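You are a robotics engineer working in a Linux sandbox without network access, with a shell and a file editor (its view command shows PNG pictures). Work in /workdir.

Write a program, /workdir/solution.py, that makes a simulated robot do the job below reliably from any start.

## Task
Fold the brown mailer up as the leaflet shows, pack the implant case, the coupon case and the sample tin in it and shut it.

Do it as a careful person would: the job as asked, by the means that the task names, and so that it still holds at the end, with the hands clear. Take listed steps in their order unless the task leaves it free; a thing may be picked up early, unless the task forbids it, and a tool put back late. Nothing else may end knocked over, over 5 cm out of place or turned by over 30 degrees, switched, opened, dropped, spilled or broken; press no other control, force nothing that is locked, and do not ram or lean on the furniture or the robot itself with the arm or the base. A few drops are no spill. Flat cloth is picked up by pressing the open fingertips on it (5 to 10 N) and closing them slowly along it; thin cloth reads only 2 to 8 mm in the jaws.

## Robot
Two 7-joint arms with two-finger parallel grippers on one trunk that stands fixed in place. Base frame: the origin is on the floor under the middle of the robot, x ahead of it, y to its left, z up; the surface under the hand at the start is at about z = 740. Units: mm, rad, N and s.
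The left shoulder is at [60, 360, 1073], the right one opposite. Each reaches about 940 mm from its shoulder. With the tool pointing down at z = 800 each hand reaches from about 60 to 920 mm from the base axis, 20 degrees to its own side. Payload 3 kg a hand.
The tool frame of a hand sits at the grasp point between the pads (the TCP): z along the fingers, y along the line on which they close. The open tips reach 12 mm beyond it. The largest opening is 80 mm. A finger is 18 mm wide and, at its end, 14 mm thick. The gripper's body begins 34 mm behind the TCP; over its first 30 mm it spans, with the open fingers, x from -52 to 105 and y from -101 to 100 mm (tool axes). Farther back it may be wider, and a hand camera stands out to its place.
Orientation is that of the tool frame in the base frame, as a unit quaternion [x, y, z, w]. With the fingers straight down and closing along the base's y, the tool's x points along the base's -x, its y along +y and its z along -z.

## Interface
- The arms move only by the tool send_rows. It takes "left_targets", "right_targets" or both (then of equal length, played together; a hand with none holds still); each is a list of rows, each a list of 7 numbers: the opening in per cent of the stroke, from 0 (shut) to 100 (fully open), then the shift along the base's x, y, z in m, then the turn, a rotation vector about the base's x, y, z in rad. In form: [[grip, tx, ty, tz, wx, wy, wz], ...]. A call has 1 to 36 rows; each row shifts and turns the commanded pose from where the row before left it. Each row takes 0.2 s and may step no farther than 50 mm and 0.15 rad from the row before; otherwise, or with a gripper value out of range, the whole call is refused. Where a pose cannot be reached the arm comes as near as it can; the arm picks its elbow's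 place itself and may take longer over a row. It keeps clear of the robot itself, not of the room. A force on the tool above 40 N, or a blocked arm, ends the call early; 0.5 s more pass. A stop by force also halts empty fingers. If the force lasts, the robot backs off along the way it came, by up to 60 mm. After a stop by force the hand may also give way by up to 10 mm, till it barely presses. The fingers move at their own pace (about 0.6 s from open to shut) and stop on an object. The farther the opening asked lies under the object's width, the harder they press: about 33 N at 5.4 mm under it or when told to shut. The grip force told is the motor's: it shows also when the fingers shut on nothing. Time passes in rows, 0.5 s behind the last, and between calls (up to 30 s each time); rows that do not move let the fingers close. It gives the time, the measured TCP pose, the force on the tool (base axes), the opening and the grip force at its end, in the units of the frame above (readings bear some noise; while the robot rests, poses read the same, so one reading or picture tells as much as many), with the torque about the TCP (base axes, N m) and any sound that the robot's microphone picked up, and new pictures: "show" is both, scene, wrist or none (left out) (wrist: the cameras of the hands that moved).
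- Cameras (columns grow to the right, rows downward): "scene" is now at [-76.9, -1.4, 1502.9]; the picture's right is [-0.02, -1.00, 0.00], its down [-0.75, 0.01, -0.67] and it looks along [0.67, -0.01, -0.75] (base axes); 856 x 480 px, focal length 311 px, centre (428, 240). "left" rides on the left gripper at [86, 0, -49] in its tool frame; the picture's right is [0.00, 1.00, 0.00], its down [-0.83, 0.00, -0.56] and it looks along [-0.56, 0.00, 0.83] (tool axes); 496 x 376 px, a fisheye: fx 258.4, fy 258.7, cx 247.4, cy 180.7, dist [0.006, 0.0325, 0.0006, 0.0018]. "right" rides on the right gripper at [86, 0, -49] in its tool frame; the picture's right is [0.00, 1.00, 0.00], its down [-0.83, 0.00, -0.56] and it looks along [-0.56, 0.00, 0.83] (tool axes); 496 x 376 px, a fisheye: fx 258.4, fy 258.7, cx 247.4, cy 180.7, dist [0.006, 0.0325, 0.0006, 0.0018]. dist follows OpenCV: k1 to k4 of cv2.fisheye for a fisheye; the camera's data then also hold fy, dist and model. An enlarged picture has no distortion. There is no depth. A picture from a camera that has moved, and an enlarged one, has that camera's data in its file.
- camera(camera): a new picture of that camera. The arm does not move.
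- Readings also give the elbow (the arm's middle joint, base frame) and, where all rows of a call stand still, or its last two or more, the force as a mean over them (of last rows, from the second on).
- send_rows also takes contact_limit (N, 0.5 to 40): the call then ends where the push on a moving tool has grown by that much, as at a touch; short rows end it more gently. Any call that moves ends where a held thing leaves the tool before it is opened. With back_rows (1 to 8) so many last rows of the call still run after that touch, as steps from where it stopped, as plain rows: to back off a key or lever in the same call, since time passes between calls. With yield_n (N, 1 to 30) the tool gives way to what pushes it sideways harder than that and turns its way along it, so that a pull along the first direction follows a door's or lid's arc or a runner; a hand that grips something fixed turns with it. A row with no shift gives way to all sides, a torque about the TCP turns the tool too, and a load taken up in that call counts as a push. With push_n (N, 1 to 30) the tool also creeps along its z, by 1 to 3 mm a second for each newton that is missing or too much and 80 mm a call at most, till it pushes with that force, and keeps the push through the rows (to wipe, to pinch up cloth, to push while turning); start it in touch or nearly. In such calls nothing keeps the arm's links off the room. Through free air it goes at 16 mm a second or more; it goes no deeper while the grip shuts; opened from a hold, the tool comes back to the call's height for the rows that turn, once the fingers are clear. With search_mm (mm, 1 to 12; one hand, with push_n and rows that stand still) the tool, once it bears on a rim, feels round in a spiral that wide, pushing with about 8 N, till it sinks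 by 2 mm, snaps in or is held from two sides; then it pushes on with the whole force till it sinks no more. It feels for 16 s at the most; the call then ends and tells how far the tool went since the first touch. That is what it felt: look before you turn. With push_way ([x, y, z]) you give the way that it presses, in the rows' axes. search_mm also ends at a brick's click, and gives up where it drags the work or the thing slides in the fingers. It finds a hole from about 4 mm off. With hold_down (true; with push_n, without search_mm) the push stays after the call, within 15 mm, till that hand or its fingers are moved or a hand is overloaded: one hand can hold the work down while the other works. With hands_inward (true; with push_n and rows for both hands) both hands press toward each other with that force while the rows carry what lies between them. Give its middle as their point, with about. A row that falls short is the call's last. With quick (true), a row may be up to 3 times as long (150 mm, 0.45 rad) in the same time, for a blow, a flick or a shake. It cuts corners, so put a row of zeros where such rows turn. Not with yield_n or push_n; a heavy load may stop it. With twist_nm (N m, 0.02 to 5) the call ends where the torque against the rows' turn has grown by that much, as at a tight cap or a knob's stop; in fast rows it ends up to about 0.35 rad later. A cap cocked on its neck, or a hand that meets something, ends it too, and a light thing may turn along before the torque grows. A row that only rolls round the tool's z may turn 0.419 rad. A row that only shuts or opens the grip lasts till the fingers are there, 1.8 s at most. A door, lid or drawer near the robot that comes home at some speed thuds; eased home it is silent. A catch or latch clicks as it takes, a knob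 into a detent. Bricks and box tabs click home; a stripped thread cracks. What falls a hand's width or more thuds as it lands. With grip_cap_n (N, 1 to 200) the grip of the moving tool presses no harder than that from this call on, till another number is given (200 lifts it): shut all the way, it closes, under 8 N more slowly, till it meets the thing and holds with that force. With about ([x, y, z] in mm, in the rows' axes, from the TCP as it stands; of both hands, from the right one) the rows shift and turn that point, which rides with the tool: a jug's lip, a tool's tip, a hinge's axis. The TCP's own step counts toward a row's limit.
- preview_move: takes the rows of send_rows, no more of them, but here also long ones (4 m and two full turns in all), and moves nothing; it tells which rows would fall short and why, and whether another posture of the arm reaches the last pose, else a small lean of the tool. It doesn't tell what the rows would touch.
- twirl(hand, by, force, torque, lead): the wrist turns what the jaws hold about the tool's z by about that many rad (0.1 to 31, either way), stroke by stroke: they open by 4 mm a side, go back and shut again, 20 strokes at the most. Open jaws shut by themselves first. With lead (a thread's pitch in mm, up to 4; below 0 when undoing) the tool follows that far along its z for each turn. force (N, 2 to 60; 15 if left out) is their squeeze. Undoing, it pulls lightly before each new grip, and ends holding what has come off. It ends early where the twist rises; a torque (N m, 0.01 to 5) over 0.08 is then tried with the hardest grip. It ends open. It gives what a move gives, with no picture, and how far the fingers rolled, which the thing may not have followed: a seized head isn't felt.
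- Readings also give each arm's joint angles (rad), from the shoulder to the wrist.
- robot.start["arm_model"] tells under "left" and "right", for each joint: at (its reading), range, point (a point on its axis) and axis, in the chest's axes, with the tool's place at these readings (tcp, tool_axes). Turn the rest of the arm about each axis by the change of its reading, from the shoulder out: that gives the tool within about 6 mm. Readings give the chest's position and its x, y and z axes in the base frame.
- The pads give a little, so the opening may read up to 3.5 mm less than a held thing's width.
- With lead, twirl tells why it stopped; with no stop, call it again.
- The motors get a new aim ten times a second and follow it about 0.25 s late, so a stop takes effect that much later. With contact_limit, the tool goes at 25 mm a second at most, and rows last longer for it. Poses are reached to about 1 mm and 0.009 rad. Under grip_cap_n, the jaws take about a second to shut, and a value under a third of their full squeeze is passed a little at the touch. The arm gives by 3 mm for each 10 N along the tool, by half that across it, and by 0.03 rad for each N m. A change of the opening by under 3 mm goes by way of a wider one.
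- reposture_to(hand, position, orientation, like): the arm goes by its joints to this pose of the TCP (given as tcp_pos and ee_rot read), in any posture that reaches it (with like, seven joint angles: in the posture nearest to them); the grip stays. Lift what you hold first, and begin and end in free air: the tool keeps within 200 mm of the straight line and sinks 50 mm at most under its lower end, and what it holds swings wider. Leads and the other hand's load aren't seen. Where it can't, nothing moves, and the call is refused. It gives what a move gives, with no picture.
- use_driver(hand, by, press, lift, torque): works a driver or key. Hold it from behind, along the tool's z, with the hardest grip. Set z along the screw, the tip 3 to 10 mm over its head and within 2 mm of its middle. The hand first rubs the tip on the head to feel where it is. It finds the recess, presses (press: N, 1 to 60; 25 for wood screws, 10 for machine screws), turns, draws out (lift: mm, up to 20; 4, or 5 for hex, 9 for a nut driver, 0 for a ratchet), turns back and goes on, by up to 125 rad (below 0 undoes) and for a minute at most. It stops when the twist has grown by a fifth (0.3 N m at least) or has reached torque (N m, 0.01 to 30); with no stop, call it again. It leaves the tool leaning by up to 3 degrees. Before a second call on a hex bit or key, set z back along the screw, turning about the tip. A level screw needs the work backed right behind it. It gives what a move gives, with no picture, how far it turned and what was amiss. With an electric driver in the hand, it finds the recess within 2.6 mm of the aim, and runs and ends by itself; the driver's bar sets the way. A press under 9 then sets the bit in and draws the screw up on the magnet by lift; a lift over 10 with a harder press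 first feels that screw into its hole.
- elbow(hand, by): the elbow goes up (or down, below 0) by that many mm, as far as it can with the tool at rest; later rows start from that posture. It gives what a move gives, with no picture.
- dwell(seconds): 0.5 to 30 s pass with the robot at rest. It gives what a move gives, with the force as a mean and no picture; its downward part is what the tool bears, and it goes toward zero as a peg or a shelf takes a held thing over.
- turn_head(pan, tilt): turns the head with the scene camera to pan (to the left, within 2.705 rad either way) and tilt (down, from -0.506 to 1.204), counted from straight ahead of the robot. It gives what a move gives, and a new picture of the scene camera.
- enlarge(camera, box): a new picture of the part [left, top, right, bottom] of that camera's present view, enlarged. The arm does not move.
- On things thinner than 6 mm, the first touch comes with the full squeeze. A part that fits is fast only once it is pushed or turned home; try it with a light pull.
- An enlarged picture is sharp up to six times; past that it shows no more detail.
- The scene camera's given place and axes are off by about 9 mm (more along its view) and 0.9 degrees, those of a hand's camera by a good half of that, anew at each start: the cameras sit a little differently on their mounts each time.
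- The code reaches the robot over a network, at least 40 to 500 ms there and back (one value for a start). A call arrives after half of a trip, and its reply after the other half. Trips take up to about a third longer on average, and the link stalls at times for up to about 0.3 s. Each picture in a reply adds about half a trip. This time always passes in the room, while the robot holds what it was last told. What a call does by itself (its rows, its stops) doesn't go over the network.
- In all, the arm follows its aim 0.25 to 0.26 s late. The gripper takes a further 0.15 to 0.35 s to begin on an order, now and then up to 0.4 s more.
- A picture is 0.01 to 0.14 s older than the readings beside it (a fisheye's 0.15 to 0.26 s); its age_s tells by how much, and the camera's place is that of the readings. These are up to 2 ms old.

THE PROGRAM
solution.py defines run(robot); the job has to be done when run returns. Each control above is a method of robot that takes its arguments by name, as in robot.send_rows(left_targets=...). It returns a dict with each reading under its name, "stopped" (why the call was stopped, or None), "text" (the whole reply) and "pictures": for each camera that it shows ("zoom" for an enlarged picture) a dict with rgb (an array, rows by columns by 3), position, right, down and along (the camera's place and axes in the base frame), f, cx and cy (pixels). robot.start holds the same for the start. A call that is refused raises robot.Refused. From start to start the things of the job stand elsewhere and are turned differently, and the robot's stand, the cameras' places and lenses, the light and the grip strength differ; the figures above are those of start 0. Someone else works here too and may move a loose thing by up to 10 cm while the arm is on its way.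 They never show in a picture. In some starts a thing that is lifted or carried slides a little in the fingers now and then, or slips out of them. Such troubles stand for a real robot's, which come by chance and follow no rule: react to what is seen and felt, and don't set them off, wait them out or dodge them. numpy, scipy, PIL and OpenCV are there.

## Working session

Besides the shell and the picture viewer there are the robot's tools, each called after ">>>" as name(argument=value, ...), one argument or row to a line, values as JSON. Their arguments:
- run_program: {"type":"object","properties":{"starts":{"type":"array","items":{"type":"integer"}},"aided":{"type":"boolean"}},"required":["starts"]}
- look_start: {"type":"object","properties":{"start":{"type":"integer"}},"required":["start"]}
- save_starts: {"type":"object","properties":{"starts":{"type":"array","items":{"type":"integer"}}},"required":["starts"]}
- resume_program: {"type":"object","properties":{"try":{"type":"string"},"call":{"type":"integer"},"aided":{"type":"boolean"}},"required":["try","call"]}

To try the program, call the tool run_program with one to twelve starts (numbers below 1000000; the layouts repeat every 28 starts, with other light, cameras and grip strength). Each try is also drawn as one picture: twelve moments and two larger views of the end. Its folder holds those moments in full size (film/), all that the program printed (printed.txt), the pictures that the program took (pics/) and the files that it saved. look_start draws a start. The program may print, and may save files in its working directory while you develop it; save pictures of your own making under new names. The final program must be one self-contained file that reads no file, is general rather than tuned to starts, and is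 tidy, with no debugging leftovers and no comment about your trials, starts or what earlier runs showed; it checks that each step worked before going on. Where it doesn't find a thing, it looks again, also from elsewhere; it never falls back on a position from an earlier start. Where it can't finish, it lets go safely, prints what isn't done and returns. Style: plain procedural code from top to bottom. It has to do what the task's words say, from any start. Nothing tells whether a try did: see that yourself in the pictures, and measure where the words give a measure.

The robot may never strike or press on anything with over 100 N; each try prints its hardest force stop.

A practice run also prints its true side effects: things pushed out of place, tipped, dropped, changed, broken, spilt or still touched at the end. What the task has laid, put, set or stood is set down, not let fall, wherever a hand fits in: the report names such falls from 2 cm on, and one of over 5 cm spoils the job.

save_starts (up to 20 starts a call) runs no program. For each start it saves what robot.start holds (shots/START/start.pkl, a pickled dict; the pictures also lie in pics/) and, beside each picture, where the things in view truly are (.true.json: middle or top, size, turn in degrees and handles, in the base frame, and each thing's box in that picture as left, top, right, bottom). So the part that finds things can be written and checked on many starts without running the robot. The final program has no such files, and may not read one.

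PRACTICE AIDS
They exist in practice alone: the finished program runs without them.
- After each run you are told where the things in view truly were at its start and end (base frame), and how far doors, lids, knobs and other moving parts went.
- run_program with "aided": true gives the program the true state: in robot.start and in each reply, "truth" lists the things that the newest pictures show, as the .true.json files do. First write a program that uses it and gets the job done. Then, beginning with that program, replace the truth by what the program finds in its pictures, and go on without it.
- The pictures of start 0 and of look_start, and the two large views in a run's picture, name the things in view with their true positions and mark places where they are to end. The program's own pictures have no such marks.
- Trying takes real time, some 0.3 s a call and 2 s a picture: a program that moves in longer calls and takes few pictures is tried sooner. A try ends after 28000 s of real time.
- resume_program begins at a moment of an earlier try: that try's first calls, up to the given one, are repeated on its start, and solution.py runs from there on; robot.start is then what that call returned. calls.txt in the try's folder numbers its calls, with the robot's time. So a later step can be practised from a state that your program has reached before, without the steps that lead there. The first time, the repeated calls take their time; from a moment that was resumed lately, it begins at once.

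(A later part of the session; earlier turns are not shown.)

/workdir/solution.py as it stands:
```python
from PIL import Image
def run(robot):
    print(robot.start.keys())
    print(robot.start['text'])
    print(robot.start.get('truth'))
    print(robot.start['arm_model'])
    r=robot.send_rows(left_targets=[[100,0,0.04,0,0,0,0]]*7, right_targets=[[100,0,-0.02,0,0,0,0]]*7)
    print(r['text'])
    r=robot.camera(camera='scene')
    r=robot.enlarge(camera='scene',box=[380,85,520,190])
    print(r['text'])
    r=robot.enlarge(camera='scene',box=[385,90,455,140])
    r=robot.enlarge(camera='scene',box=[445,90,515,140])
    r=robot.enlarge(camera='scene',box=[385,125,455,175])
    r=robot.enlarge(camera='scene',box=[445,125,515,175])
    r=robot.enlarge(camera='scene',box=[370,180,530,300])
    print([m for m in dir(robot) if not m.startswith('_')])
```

View /workdir/pics/m.png

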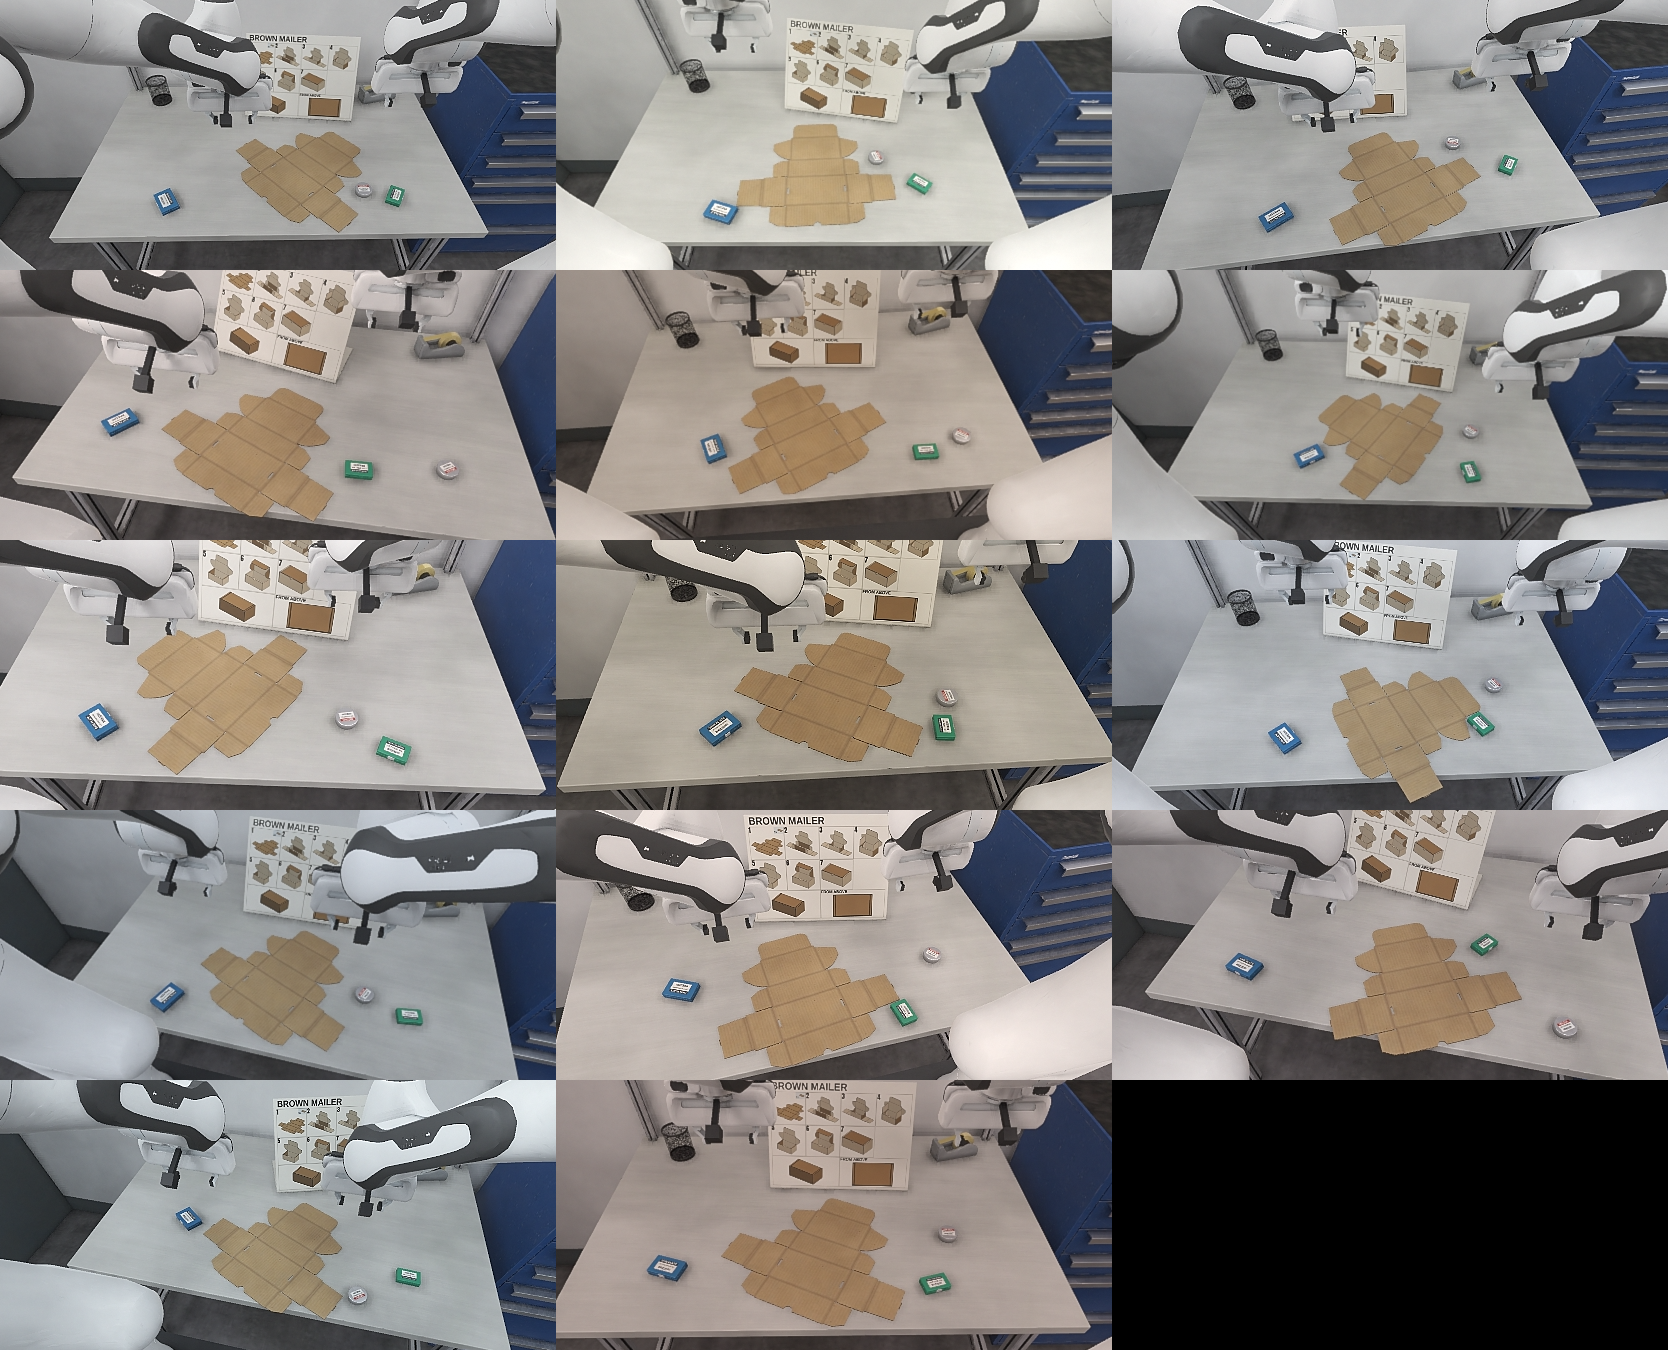

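```bash
cd /workdir; pip list 2>/dev/null; mkdir -p dev; cat > dev/lib0.py <<'E'
import numpy as np, cv2
from scipy.spatial.transform import Rotation as Rot, Slerp
np.set_printoptions(precision=1, suppress=True, linewidth=200)
S = {}
DOWN = Rot.from_quat([0, 1, 0, 0])
def A(*a): return np.array(a, float)
def begin(robot):
    S['robot'] = robot; S['r'] = robot.start
    S['grip'] = {h: min(100, max(0, robot.start[h + '_grip_width'] / 0.8)) for h in ('left', 'right')}
    for h in S['grip']:
        if S['grip'][h] < 6: S['grip'][h] = 0
def call(name, **kw):
    r = getattr(S['robot'], name)(**kw)
    S['n'] = S.get('n', 0) + 1
    if 'left_tcp_pos' in r: S['r'] = r
    return r
def pose(h):
    r = S['r']; return A(*r[h + '_tcp_pos']), Rot.from_quat(r[h + '_ee_rot'])
def rep(tag=''):
    r = S['r']
    print('#%d %s t=%.1f stop=%s' % (S.get('n',0), tag, r['clock'], r['stopped']), *['| %s p=%s F=%s w=%.1f' % (h[0], r[h + '_tcp_pos'], r[h + '_contact_force'], r[h+'_grip_width']) for h in ('left', 'right')])
    for l in r['text'].split('\n'):
        if not any(l.startswith(k) for k in ('clock','left_','right_','chest','head pan','left joints','right joints')): print('    >', l)
def play(paths, **kw):
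    """paths: hand -> list of (p, R) one per row"""
    n = max(len(v) for v in paths.values())
    rows = {}
    for h, path in paths.items():
        p, R = pose(h); rr = []
        for i in range(n):
            w = path[min(i, len(path) - 1)]
            if len(w) > 2: S['grip'][h] = w[2]
            rr.append([float(S['grip'][h]), *((w[0] - p) / 1000).tolist(), *(w[1] * R.inv()).as_rotvec().tolist()])
            p, R = w[0], w[1]
        rows[h] = rr
    for i in range(0, n, 36):
        r = call('send_rows', **{h + '_targets': rr[i:i + 36] for h, rr in rows.items()}, **kw)
        if r['stopped']: break
    return r
def line(p0, R0, p1, R1, step=40, turn=0.13, n=None):
    w = (R1 * R0.inv()).as_rotvec()
    n = n or max(1, int(np.ceil(max(np.linalg.norm(p1 - p0) / step, np.linalg.norm(w) / turn))))
    return [(p0 + (p1 - p0) * k / n, Rot.from_rotvec(w * k / n) * R0) for k in range(1, n + 1)]
def route(h, pts, step=40, turn=0.13):
    p, R = pose(h); out = []
    for w in pts:
        q, Q = w[0], (w[1] if w[1] is not None else R)
        seg = line(p, R, A(*q), Q, w[3] if len(w)>3 else step, turn)
        if len(w) > 2 and w[2] is not None: seg = [s + (w[2],) for s in seg]
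        out += seg; p, R = A(*q), Q
    return out
def move(h, *pts, step=40, **kw):
    return play({h: route(h, pts, step)}, **kw)
def Rz(d): return Rot.from_euler('z', d, degrees=True)
def Rx(d): return Rot.from_euler('x', d, degrees=True)
def Ry(d): return Rot.from_euler('y', d, degrees=True)
def project(pic, P):
    d = np.atleast_2d(P) - A(*pic['position'])
    x, y, z = d @ A(*pic['right']), d @ A(*pic['down']), d @ A(*pic['along'])
    if pic.get('model') == 'fisheye':
        r = np.hypot(x, y) + 1e-9; t = np.arctan2(r, z); k = pic['dist']
        s = t * (1 + k[0] * t**2 + k[1] * t**4 + k[2] * t**6 + k[3] * t**8) / r
        return np.c_[pic['cx'] + pic['f'] * x * s, pic['cy'] + pic['fy'] * y * s]
    return np.c_[pic['cx'] + pic['f'] * x / z, pic['cy'] + pic.get('fy', pic['f']) * y / z]
def zoom_at(P, half=200, cam='scene'):
    pic = S.get('scene') or S['robot'].start['pictures']['scene']
    c = project(pic, P)[0]
    w = half * pic['f'] / np.linalg.norm(A(*P) - pic['position']); h = w * 480 / 856
    return call('enlarge', camera=cam, box=[int(c[0] - w), int(c[1] - h), int(c[0] + w), int(c[1] + h)])
def angles(r):
    print('    angles:', {t['name'].replace('brown mailer ', ''): t['now'] for t in r.get('truth', []) if 'now' in t}, [(t['centre'], t['yaw'], t['tilt']) for t in r.get('truth', []) if t['name'] == 'brown mailer'])
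E
cat > dev/e1.py <<'E'
def run(robot):
    begin(robot)
    play({'left':route('left',[((500,400,1000),DOWN)]),'right':route('right',[((500,-400,1000),DOWN)])}); rep()
    r=zoom_at((470,44,740),330); angles(r)
    r=zoom_at((400,160,740),170); angles(r)
    r=zoom_at((400,-80,740),170); angles(r)
    r=zoom_at((600,50,740),170); angles(r)
    # look at the right hand
    move('right',((430,-100,900),DOWN,0)); rep()
    move('left',((430,170,900),Rz(-90)*Ry(-20)*DOWN,0),show='wrist'); rep()
    call('enlarge',camera='left',box=[130,20,370,200])
    zoom_at((430,-100,930),170)
    move('right',((430,-100,900),Rz(90)*DOWN,50)); rep()
    call('enlarge',camera='left',box=[130,20,370,200])
    zoom_at((430,-100,930),170)
    move('left',((450,400,1000),DOWN,0)); rep()
    move('right',((430,-100,1000),Rz(90)*Ry(-60)*DOWN,50)); rep()
    zoom_at((430,-130,1000),170)
    zoom_at((430,-100,1000),80)
E
cat dev/lib0.py dev/e1.py > solution.py
```

```text
(no output)
```

>>> run_program(
  starts=[1],
  aided=true,
)

```text
start 1: the program ran to its end; ended at 19 s after 16 calls; force stops 0; side effects: none; picture: runs/003_start1/film.png
truly, at the start (base frame, mm): brown mailer middle [415.0, 44.0, 741.0], turned -87.0 degrees; implant case middle [334.0, 316.0, 749.0], turned 72.0 degrees; brown mailer inside top [419.0, 45.0, 743.0], turned -87.0 degrees; coupon case middle [433.0, -270.0, 748.0], turned 51.0 degrees; sample tin middle [537.0, -147.0, 749.0], turned -161.0 degrees; brown mailer right inner wall middle [425.0, -158.0, 741.0], turned to -0.0 degrees (shut 90.0, open 0.0); brown mailer right wall top middle [424.0, -121.0, 741.0], turned to -0.0 degrees (shut 90.0, open 0.0); brown mailer right back ear middle [505.0, -64.0, 741.0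], turned to 0.0 degrees (shut 90.0, open 0.0); brown mailer right outer wall middle [422.0, -83.0, 741.0], turned to -0.0 degrees (shut 90.0, open 0.0); brown mailer right lid wing middle [590.0, -54.0, 741.0], turned to 0.0 degrees (shut 90.0, open 0.0); brown mailer left lid wing middle [579.0, 160.0, 741.0], turned to 0.0 degrees (shut 90.0, open 0.0); brown mailer left back ear middle [494.0, 161.0, 741.0], turned to 0.0 degrees (shut 90.0, open 0.0); brown mailer right front ear middle [336.0, -72.0, 741.0], turned to -0.0 degrees (shut 90.0, open 0.0); brown mailer tuck flap middle [666.0, 57.0, 741.0], turned to -0.0 degrees (shut 90.0, open 0.0); brown mailer lid middle [585.0, 53.0, 741.0], turned to -0.0 degrees (shut 90.0, open 0.0); brown mailer left inner wall middle [405.0, 247.0, 741.0], turned to -0.0 degrees (shut 90.0, open 0.0)
truly, at the end (base frame, mm): brown mailer middle [415.0, 44.0, 741.0], turned -87.0 degrees; implant case middle [334.0, 316.0, 749.0], turned 72.0 degrees; brown mailer inside top [419.0, 45.0, 743.0], turned -87.0 degrees; coupon case middle [433.0, -270.0, 748.0], turned 51.0 degrees; sample tin middle [537.0, -147.0, 749.0], turned -161.0 degrees; brown mailer right outer wall middle [422.0, -83.0, 741.0], turned to -0.0 degrees (shut 90.0, open 0.0); brown mailer right wall top middle [424.0, -121.0, 741.0], turned to -0.0 degrees (shut 90.0, open 0.0); brown mailer right inner wall middle [425.0, -158.0, 741.0], turned to -0.0 degrees (shut 90.0, open 0.0); brown mailer right back ear middle [505.0, -64.0, 741.0], turned to 0.0 degrees (shut 90.0, open 0.0); brown mailer right front ear middle [336.0, -72.0, 741.0], turned to -0.0 degrees (shut 90.0, open 0.0); brown mailer left inner wall middle [405.0, 247.0, 741.0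], turned to -0.0 degrees (shut 90.0, open 0.0); brown mailer back wall middle [501.0, 49.0, 741.0], turned to -0.0 degrees (shut 90.0, open 0.0); brown mailer right lid wing middle [590.0, -54.0, 741.0], turned to 0.0 degrees (shut 90.0, open 0.0); brown mailer front wall middle [330.0, 40.0, 741.0], turned to 0.0 degrees (shut 90.0, open 0.0); brown mailer left wall top middle [407.0, 210.0, 741.0], turned to -0.0 degrees (shut 90.0, open 0.0); brown mailer lid middle [585.0, 53.0, 741.0], turned to -0.0 degrees (shut 90.0, open 0.0)
truly, parts that move: brown mailer right inner wall turns from 90 (shut) to 0 (open) degrees: -0 at the start, -0 to -0 on the way, -0 at the end; brown mailer right wall top turns from 90 (shut) to 0 (open) degrees: -0 at the start, -0 to -0 on the way, -0 at the end; brown mailer right back ear turns from 90 (shut) to 0 (open) degrees: 0 at the start, 0 to 0 on the way, 0 at the end; brown mailer right outer wall turns from 90 (shut) to 0 (open) degrees: -0 at the start, -0 to -0 on the way, -0 at the end; brown mailer right lid wing turns from 90 (shut) to 0 (open) degrees: 0 at the start, 0 to 0 on the way, 0 at the end; brown mailer left lid wing turns from 90 (shut) to 0 (open) degrees: 0 at the start, 0 to 0 on the way, 0 at the end; brown mailer left back ear turns from 90 (shut) to 0 (open) degrees: 0 at the start, 0 to 0 on the way, 0 at the end; brown mailer right front ear turns from 90 (shut) to 0 (open) degrees: -0 at the start, -0 to -0 on the way, -0 at the end
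#1  t=1.8 stop=None | l p=[498.5, 399.6, 999.6] F=[0.0, -0.6, 0.5] w=79.9 | r p=[501.9, -397.3, 998.8] F=[-0.4, -0.4, -0.3] w=80.1
    angles: {'left inner wall': -0.0, 'left wall top': -0.0, 'left back ear': 0.0, 'left outer wall': -0.0, 'right inner wall': -0.0, 'left lid wing': 0.0, 'right wall top': -0.0, 'left front ear': -0.0, 'right outer wall': -0.0, 'right back ear': 0.0, 'back wall': -0.0} [([415.0, 44.0, 741.0], -87.0, 0)]
    angles: {'left inner wall': -0.0, 'left wall top': -0.0, 'left back ear': 0.0, 'left outer wall': -0.0, 'right inner wall': -0.0, 'left lid wing': 0.0, 'right wall top': -0.0, 'left front ear': -0.0, 'right outer wall': -0.0, 'right back ear': 0.0, 'back wall': -0.0} [([415.0, 44.0, 741.0], -87.0, 0)]
    angles: {'left inner wall': -0.0, 'left wall top': -0.0, 'left back ear': 0.0, 'left outer wall': -0.0, 'right inner wall': -0.0, 'left lid wing': 0.0, 'right wall top': -0.0, 'left front ear': -0.0, 'right outer wall': -0.0, 'right back ear': 0.0, 'back wall': -0.0} [([415.0, 44.0, 741.0], -87.0, 0)]
    angles: {'left inner wall': -0.0, 'left wall top': -0.0, 'left back ear': 0.0, 'left outer wall': -0.0, 'right inner wall': -0.0, 'left lid wing': 0.0, 'right wall top': -0.0, 'left front ear': -0.0, 'right outer wall': -0.0, 'right back ear': 0.0, 'back wall': -0.0} [([415.0, 44.0, 741.0], -87.0, 0)]
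#6  t=5.3 stop=None | l p=[498.4, 399.8, 999.8] F=[0.8, -0.2, -0.2] w=79.9 | r p=[428.8, -104.8, 904.7] F=[-1.3, 0.2, 0.9] w=0.0
#7  t=8.6 stop=None | l p=[428.4, 169.4, 897.1] F=[-0.4, 0.2, 1.0] w=0.0 | r p=[428.8, -104.5, 904.7] F=[-0.4, 0.2, 0.3] w=0.0
#10  t=12.3 stop=None | l p=[428.4, 169.6, 896.0] F=[-0.3, 1.1, 1.0] w=0.0 | r p=[428.4, -99.3, 896.4] F=[1.3, 0.2, -0.1] w=40.1
#13  t=16.1 stop=None | l p=[451.5, 400.8, 1002.4] F=[-0.7, 0.4, -0.5] w=0.0 | r p=[428.5, -99.3, 896.5] F=[0.8, 0.2, 0.1] w=40.1
#14  t=18.5 stop=None | l p=[451.6, 400.7, 1002.4] F=[-0.4, 0.2, -0.1] w=0.0 | r p=[430.8, -101.2, 1000.7] F=[-0.3, 0.4, 0.3] w=40.1
```

```bash
cd /workdir; cat > mont.py <<'E'
import sys,glob
from PIL import Image, ImageDraw
# usage: mont.py run cols scale n1 n2 ...   (numbers of pics, or 'all', or 'film')
run=sorted(glob.glob(f'runs/{int(sys.argv[1]):03d}_*'))[0]
cols=int(sys.argv[2]); sc=float(sys.argv[3]); fs=[]
for a in sys.argv[4:]:
    if a=='all': fs+=[f for f in sorted(glob.glob(run+'/pics/*.png')) if '/000_' not in f]
    elif a=='film': fs+=sorted(glob.glob(run+'/film/*.png'))
    elif '-' in a:
        lo,hi=map(int,a.split('-')); fs+=[f for f in sorted(glob.glob(run+'/pics/*.png'),key=lambda f:int(f.split('/')[-1].split('_')[0])) if lo<=int(f.split('/')[-1].split('_')[0])<=hi]
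    elif a.isdigit(): fs+=sorted(glob.glob(run+f'/pics/{int(a):03d}_*.png'))
    else: fs+=sorted(glob.glob(run+'/'+a))
ims=[Image.open(f).convert('RGB') for f in fs]
w=int(max(i.width for i in ims)*sc); h=int(max(i.height for i in ims)*sc)
W=Image.new('RGB',(w*cols,h*((len(ims)+cols-1)//cols)))
for k,(f,m) in enumerate(zip(fs,ims)):
    s=min(w/m.width,h/m.height); m=m.resize((int(m.width*s),int(m.height*s)),Image.LANCZOS)
    ImageDraw.Draw(m).text((3,3),f.split('/')[-1],fill=(255,255,0))
    W.paste(m,(w*(k%cols),h*(k//cols)))
W.save('pics/m.png'); print(W.size,len(ims))
E
ls runs/003_start1/pics; python3 mont.py 3 2 0.9 7-16
```

```text
000_left.json
000_left.png
000_right.json
000_right.png
000_scene.json
000_scene.png
002_zoom.json
002_zoom.png
003_zoom.json
003_zoom.png
004_zoom.json
004_zoom.png
005_zoom.json
005_zoom.png
008_left.json
008_left.png
009_zoom.json
009_zoom.png
010_zoom.json
010_zoom.png
013_zoom.json
013_zoom.png
014_zoom.json
014_zoom.png
018_zoom.json
018_zoom.png
019_zoom.json
019_zoom.png
(1540, 1338) 5
```

View /workdir/pics/m.png

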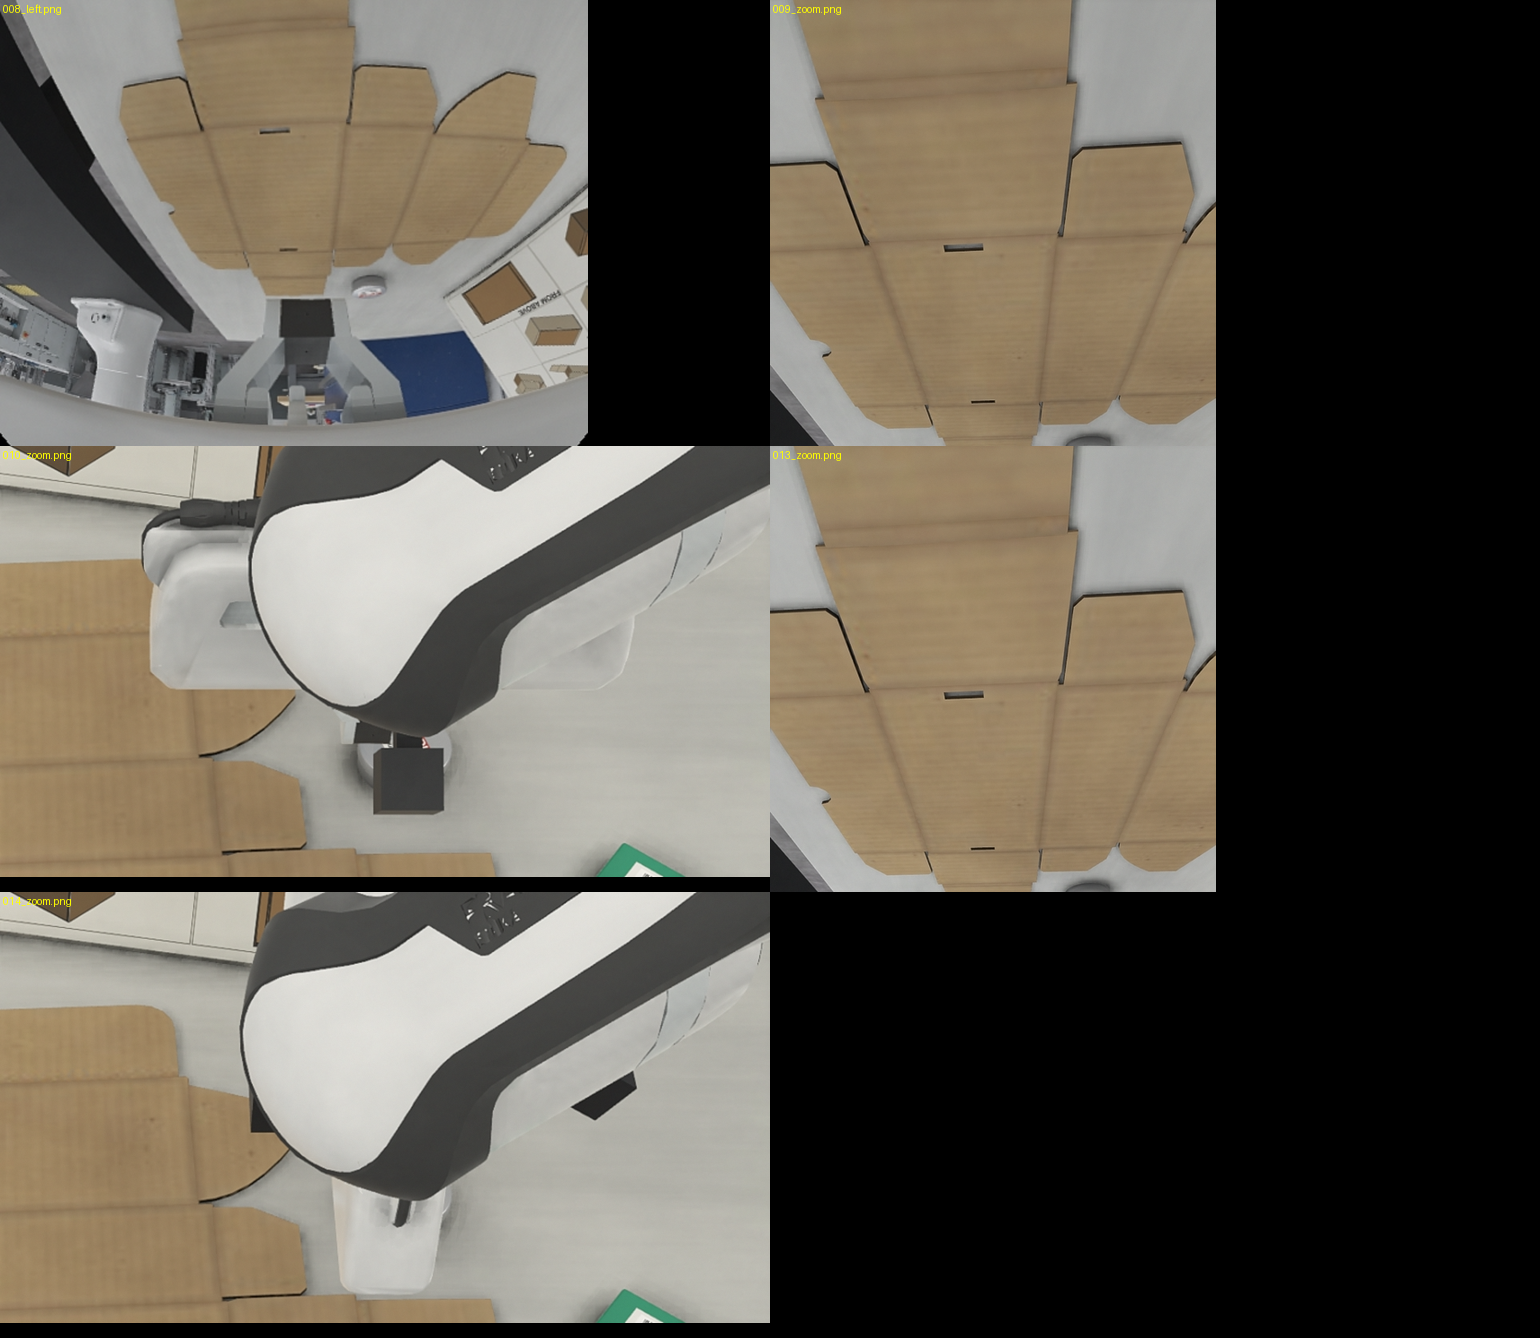

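```bash
cd /workdir; python3 mont.py 3 2 1 2 3 4 5 18 19
```

```text
(1712, 1440) 6
```

View /workdir/pics/m.png

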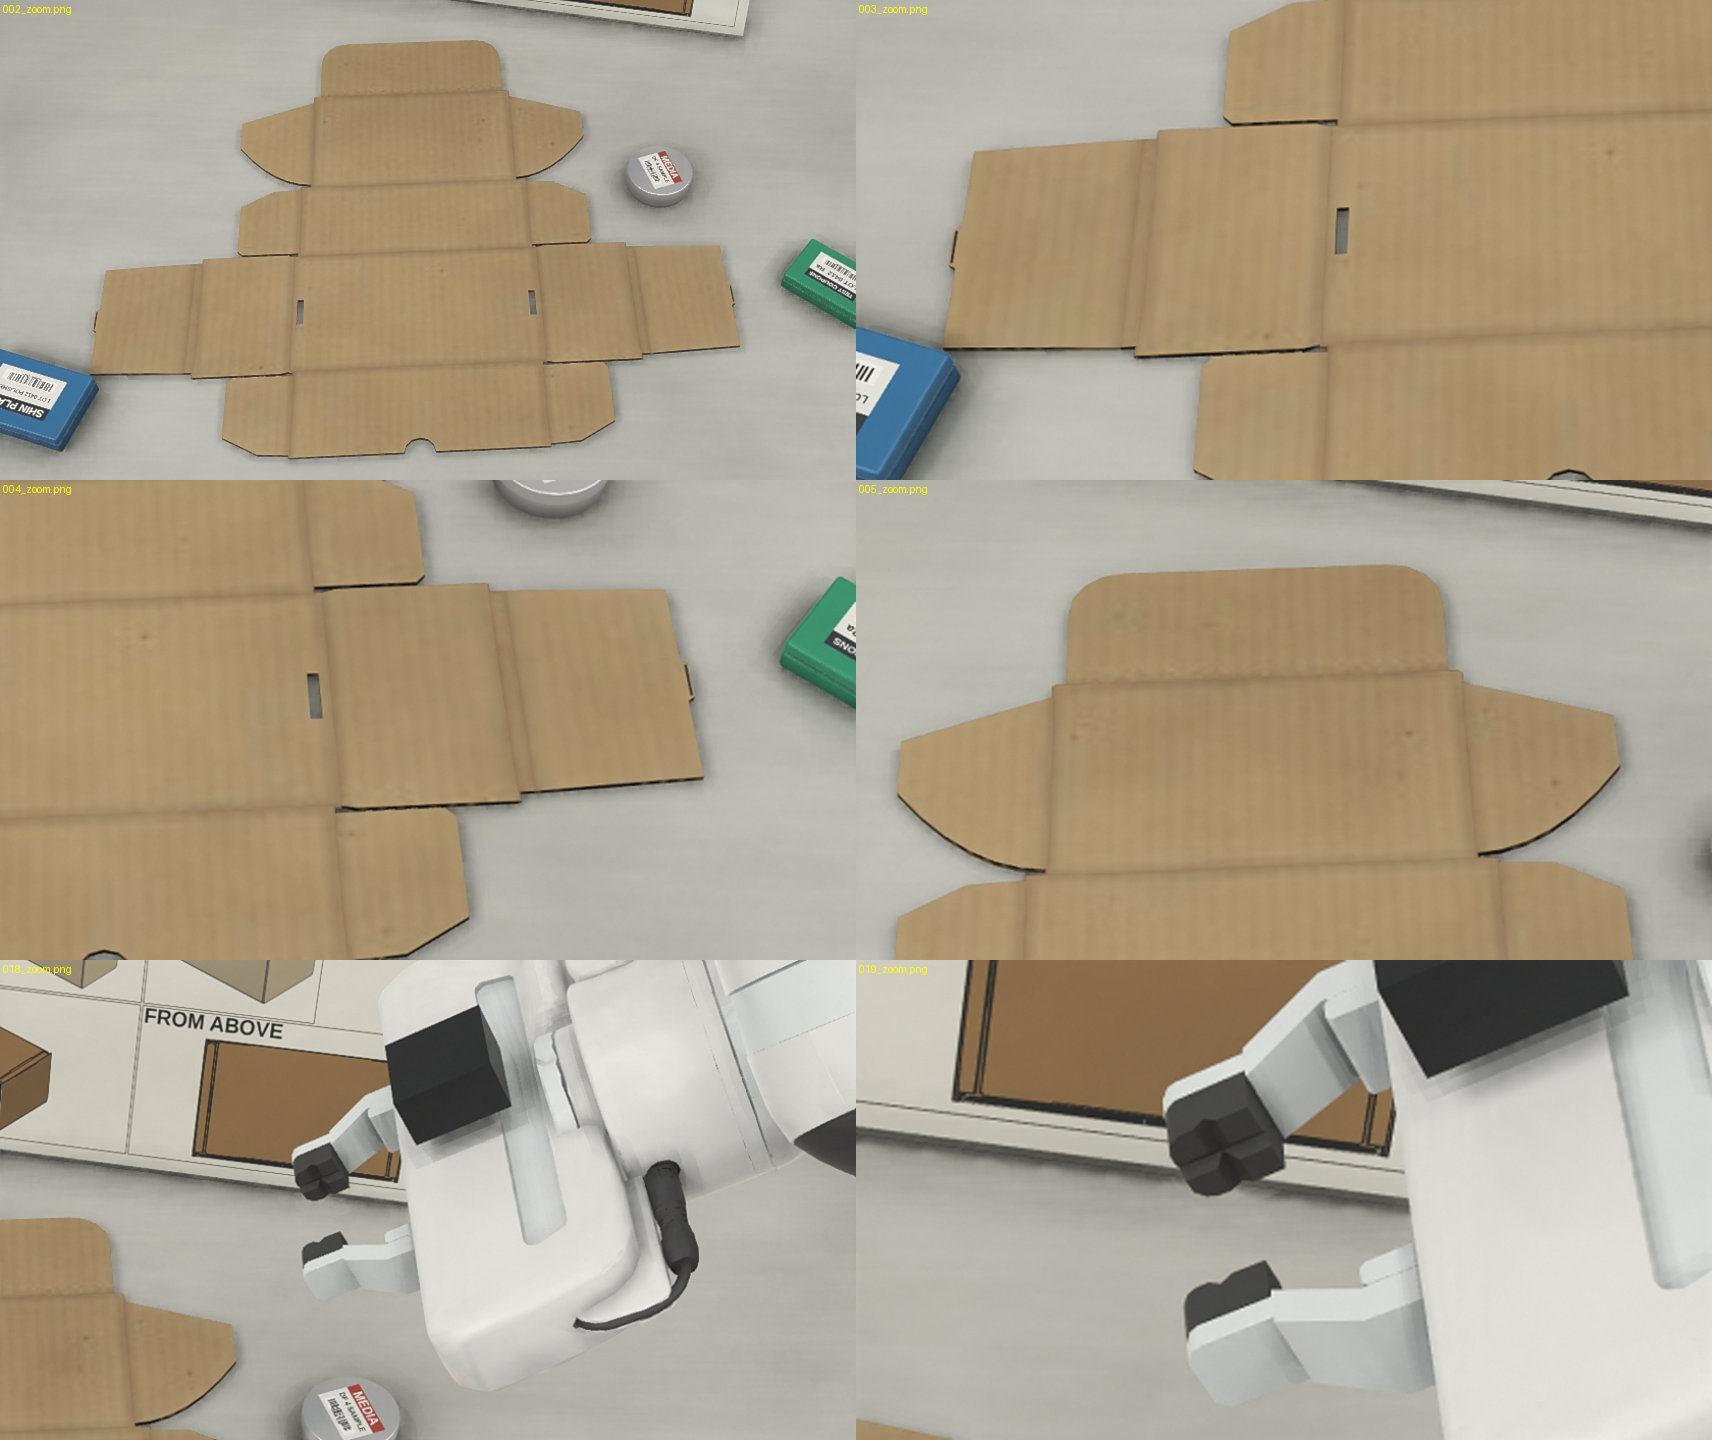

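```bash
cd /workdir; cat > rect.py <<'E'
import json,sys
exec(open('dev/lib0.py').read())
from PIL import Image
pic=json.load(open('runs/003_start1/pics/002_zoom.json')); im=cv2.imread('runs/003_start1/pics/002_zoom.png')
c=A(415,44.4,743); yaw=np.radians(-87.1); u=A(np.cos(yaw),np.sin(yaw),0); v=A(-u[1],u[0],0)
s=3
U,V=np.meshgrid(np.arange(-260,260,1/s),np.arange(300,-140,-1/s))
P=c+U[...,None]*u+V[...,None]*v
q=project(pic,P.reshape(-1,3)).reshape(*U.shape,2).astype(np.float32)
o=cv2.remap(im,q[...,0],q[...,1],cv2.INTER_CUBIC)
for x in range(-260,260,20):
    cv2.line(o,((x+260)*s,0),((x+260)*s,12),(0,0,255)); cv2.putText(o,str(x),((x+260)*s-10,25),0,0.4,(0,0,255))
for y in range(-140,300,20):
    cv2.line(o,(0,(300-y)*s),(12,(300-y)*s),(0,0,255)); cv2.putText(o,str(y),(14,(300-y)*s+4),0,0.4,(0,0,255))
cv2.imwrite('pics/m.png',o)
# hinge positions from truth, averaged over starts
import glob,collections
D=collections.defaultdict(list)
for st in range(14):
    T={}
    for f in glob.glob(f'shots/{st}/pics/*.true.json'):
        for t in json.load(open(f))['things']: T[t['name']]=t
    m=T['brown mailer']; y=np.radians(m['yaw']); uu=A(np.cos(y),np.sin(y),0); vv=A(-uu[1],uu[0],0)
    for k,t in T.items():
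        if 'pivot' in t:
            for key,p in (('pivot',t['pivot']),('centre',t['centre']),('handle',(t.get('handles') or [None])[0])):
                if p is None: continue
                d=A(*p)-m['centre']; D[k[13:],key].append((d@uu,d@vv))
for k in sorted(D): print(k,len(D[k]),np.mean(D[k],0),np.std(D[k],0))
E
python3 rect.py
```

```text
('back wall', 'centre') 9 [ 0.2 86.2] [0.5 0.3]
('back wall', 'pivot') 9 [ 0.4 51.3] [0.4 0.5]
('front wall', 'centre') 6 [ -0.3 -85.8] [0.3 0.5]
('front wall', 'pivot') 6 [ -0.1 -51.6] [0.5 0.4]
('left back ear', 'centre') 13 [-112.5   84.9] [0.6 0.5]
('left back ear', 'handle') 13 [-129.3   81.1] [0.5 0.6]
('left back ear', 'pivot') 13 [-89.8  86.9] [0.6 0.4]
('left front ear', 'centre') 11 [-113.   -84.2] [0.6 0.5]
('left front ear', 'handle') 11 [-129.5  -80.4] [0.6 0.7]
('left front ear', 'pivot') 11 [-89.9 -86.5] [0.6 0.5]
('left inner wall', 'centre') 12 [-202.9    0.5] [0.3 0.9]
('left inner wall', 'handle') 12 [-229.2    0.5] [0.4 0.9]
('left inner wall', 'pivot') 12 [-169.2    0.3] [0.4 0.7]
('left lid wing', 'centre') 10 [-106.6  170.1] [0.9 0.6]
('left lid wing', 'handle') 10 [-133.3  179.4] [0.9 0.4]
('left lid wing', 'pivot') 10 [-81.6 169. ] [1.  0.5]
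('left outer wall', 'centre') 12 [-127.9    0.3] [0.2 0.7]
('left outer wall', 'pivot') 12 [-93.4   0.2] [0.4 0.5]
('left wall top', 'centre') 11 [-165.8    0.4] [0.4 0.7]
('left wall top', 'pivot') 11 [-162.3    0.3] [0.5 0.7]
('lid', 'centre') 9 [  0.5 170.5] [0.8 0.3]
('lid', 'pivot') 9 [  0.5 120.6] [0.7 0.3]
('right back ear', 'centre') 9 [112.8  84.2] [0.2 0.5]
('right back ear', 'handle') 9 [129.4  80.4] [0.4 0.6]
('right back ear', 'pivot') 9 [90.  86.5] [0.5 0.6]
('right front ear', 'centre') 7 [112.3 -84.9] [0.3 0.6]
('right front ear', 'handle') 7 [129.2 -81. ] [0.6 0.7]
('right front ear', 'pivot') 7 [ 89.6 -86.9] [0.5 0.4]
('right inner wall', 'centre') 8 [202.8  -0.7] [0.3 1. ]
('right inner wall', 'handle') 8 [229.4  -0.6] [0.5 1.2]
('right inner wall', 'pivot') 8 [169.2  -0.6] [0.4 0.8]
('right lid wing', 'centre') 9 [107.6 169.7] [0.6 0.5]
('right lid wing', 'handle') 9 [134.1 179. ] [0.6 0.6]
('right lid wing', 'pivot') 9 [ 82.1 168.9] [0.6 0.4]
('right outer wall', 'centre') 10 [128.1  -0.2] [0.5 0.6]
('right outer wall', 'pivot') 10 [93.5 -0.2] [0.3 0.8]
('right wall top', 'centre') 10 [166.   -0.6] [0.5 1. ]
('right wall top', 'pivot') 10 [162.5  -0.7] [0.2 0.7]
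('tuck flap', 'centre') 7 [  0.9 251.1] [0.8 0.4]
('tuck flap', 'handle') 7 [  0.8 274.4] [0.9 0.4]
('tuck flap', 'pivot') 7 [  0.4 220.1] [0.8 0.4]
```

View /workdir/pics/m.png

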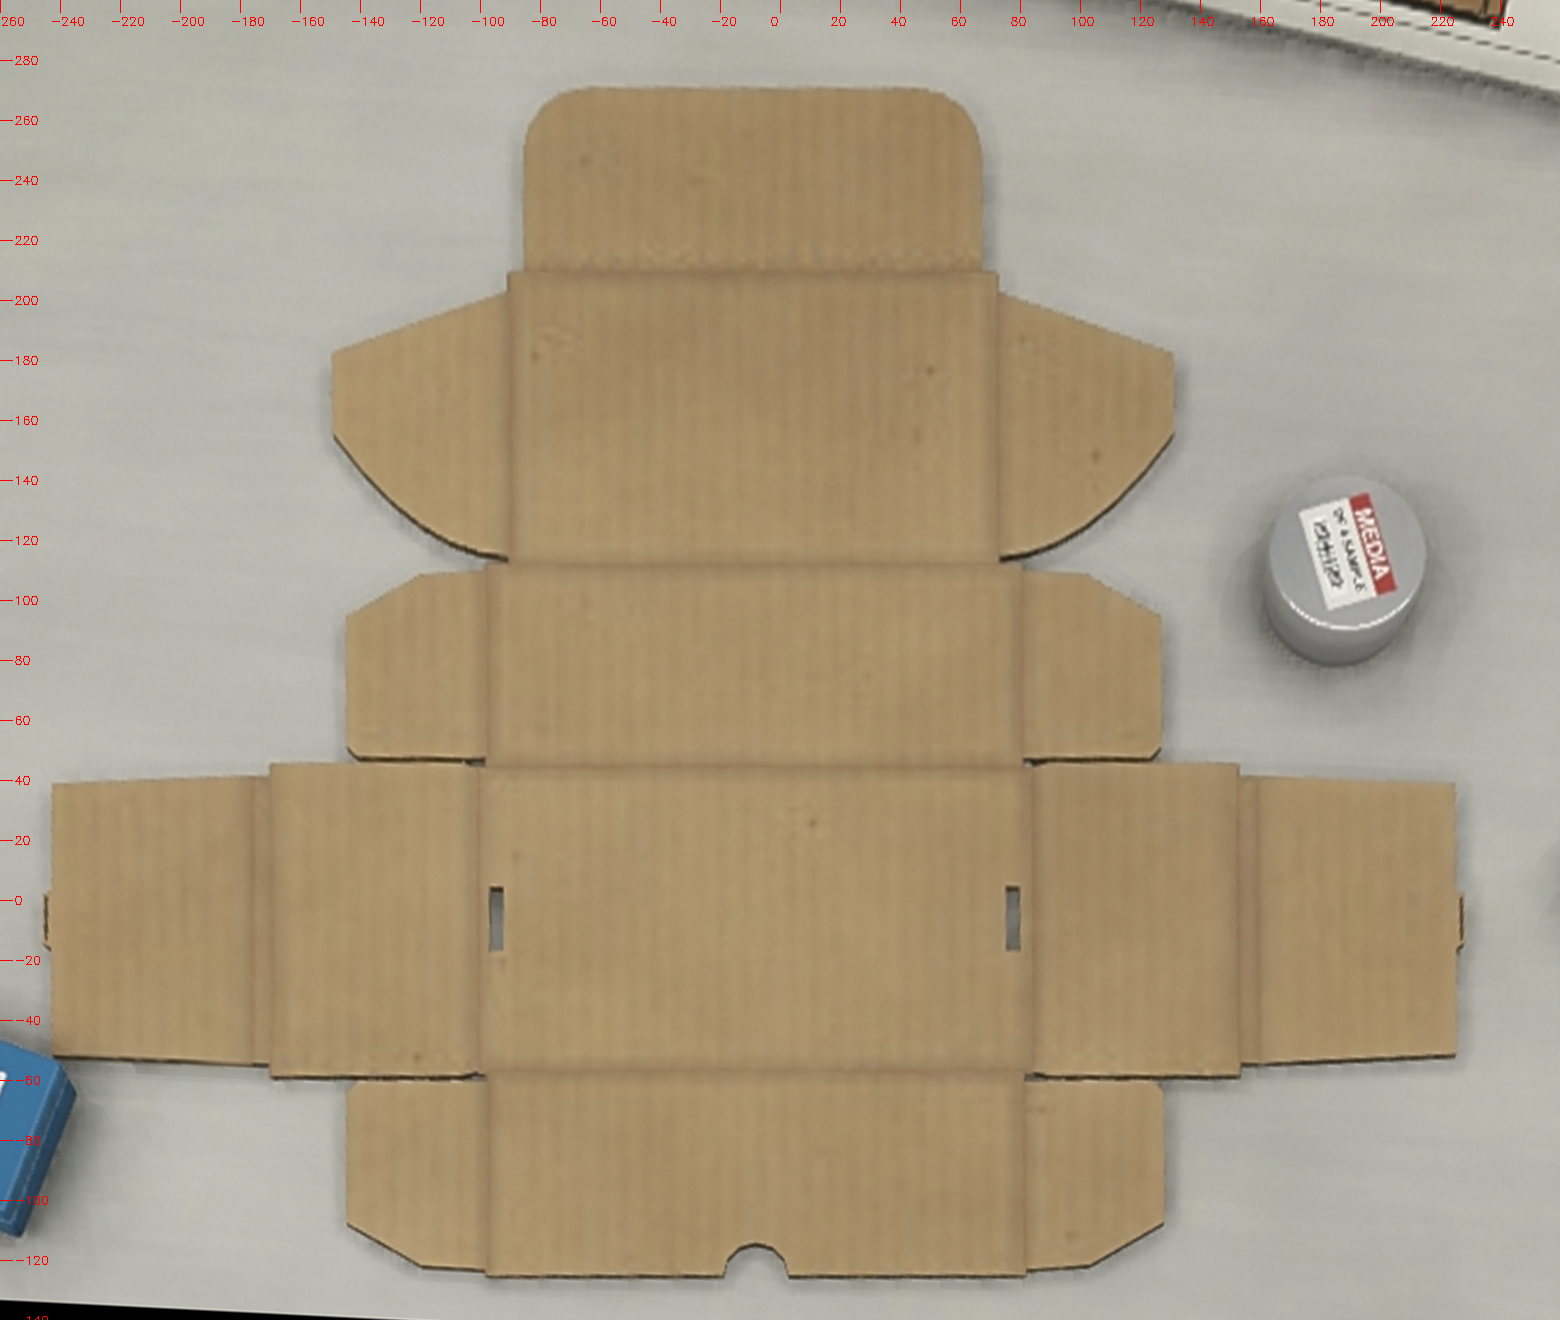

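```bash
cd /workdir; cat > dev/e2.py <<'E'
def raw(h, rows, **kw):
    r = call('send_rows', **{h+'_targets': [[S['grip'][h], *(np.array(w[:3])/1000).tolist(), *(w[3:] or [0,0,0])] for w in rows]}, **kw)
    return r
def run(robot):
    begin(robot)
    move('left',((500,400,1000),DOWN)); rep()
    move('right',((420,-330,850),DOWN,0)); rep()
    for i in range(3):
        raw('right',[[0,0,0]]*2); rep('zero')
    move('right',((420,-130,800),DOWN,0),step=15); rep()
    raw('right',[[0,0,0]]*2); rep('zero')
    for d in ([1,0,0],[1,0,0],[1,0,0],[-1,0,0],[-1,0,0],[0,1,0],[0,1,0],[0,-1,0],[0,0,1],[0,0,-1],[0,0,-1]):
        raw('right',[d]); rep(str(d))
    move('right',((280,-130,775),DOWN,0),step=15); rep()
    raw('right',[[0,0,-2]]*20,contact_limit=3); rep('touch')
    raw('right',[[0,0,0]]*2); rep('zero')
    for i in range(4):
        raw('right',[[0,0,-1]]); rep('down')
        raw('right',[[0,0,0]]*2); rep('zero')
    for i in range(6):
        raw('right',[[0,0,1]]); rep('up')
    raw('right',[[0,0,5]]); rep('up')
    move('right',((415,0,775),DOWN,0),step=15); rep()
    raw('right',[[0,0,-2]]*20,contact_limit=3); rep('touch')
    raw('right',[[0,0,0]]*5,push_n=10); rep('push')
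    raw('right',[[0,0,0]]*2); rep('zero')
    raw('right',[[0,0,0]]*5,push_n=10,hold_down=True); rep('push')
    raw('left',[[0,0,0]]*2); rep('zero')
    raw('right',[[3,0,0]]*10,push_n=10); rep('drag')
    angles(zoom_at((470,44,740),330))
E
cat dev/lib0.py dev/e2.py > solution.py
```

```text
(no output)
```

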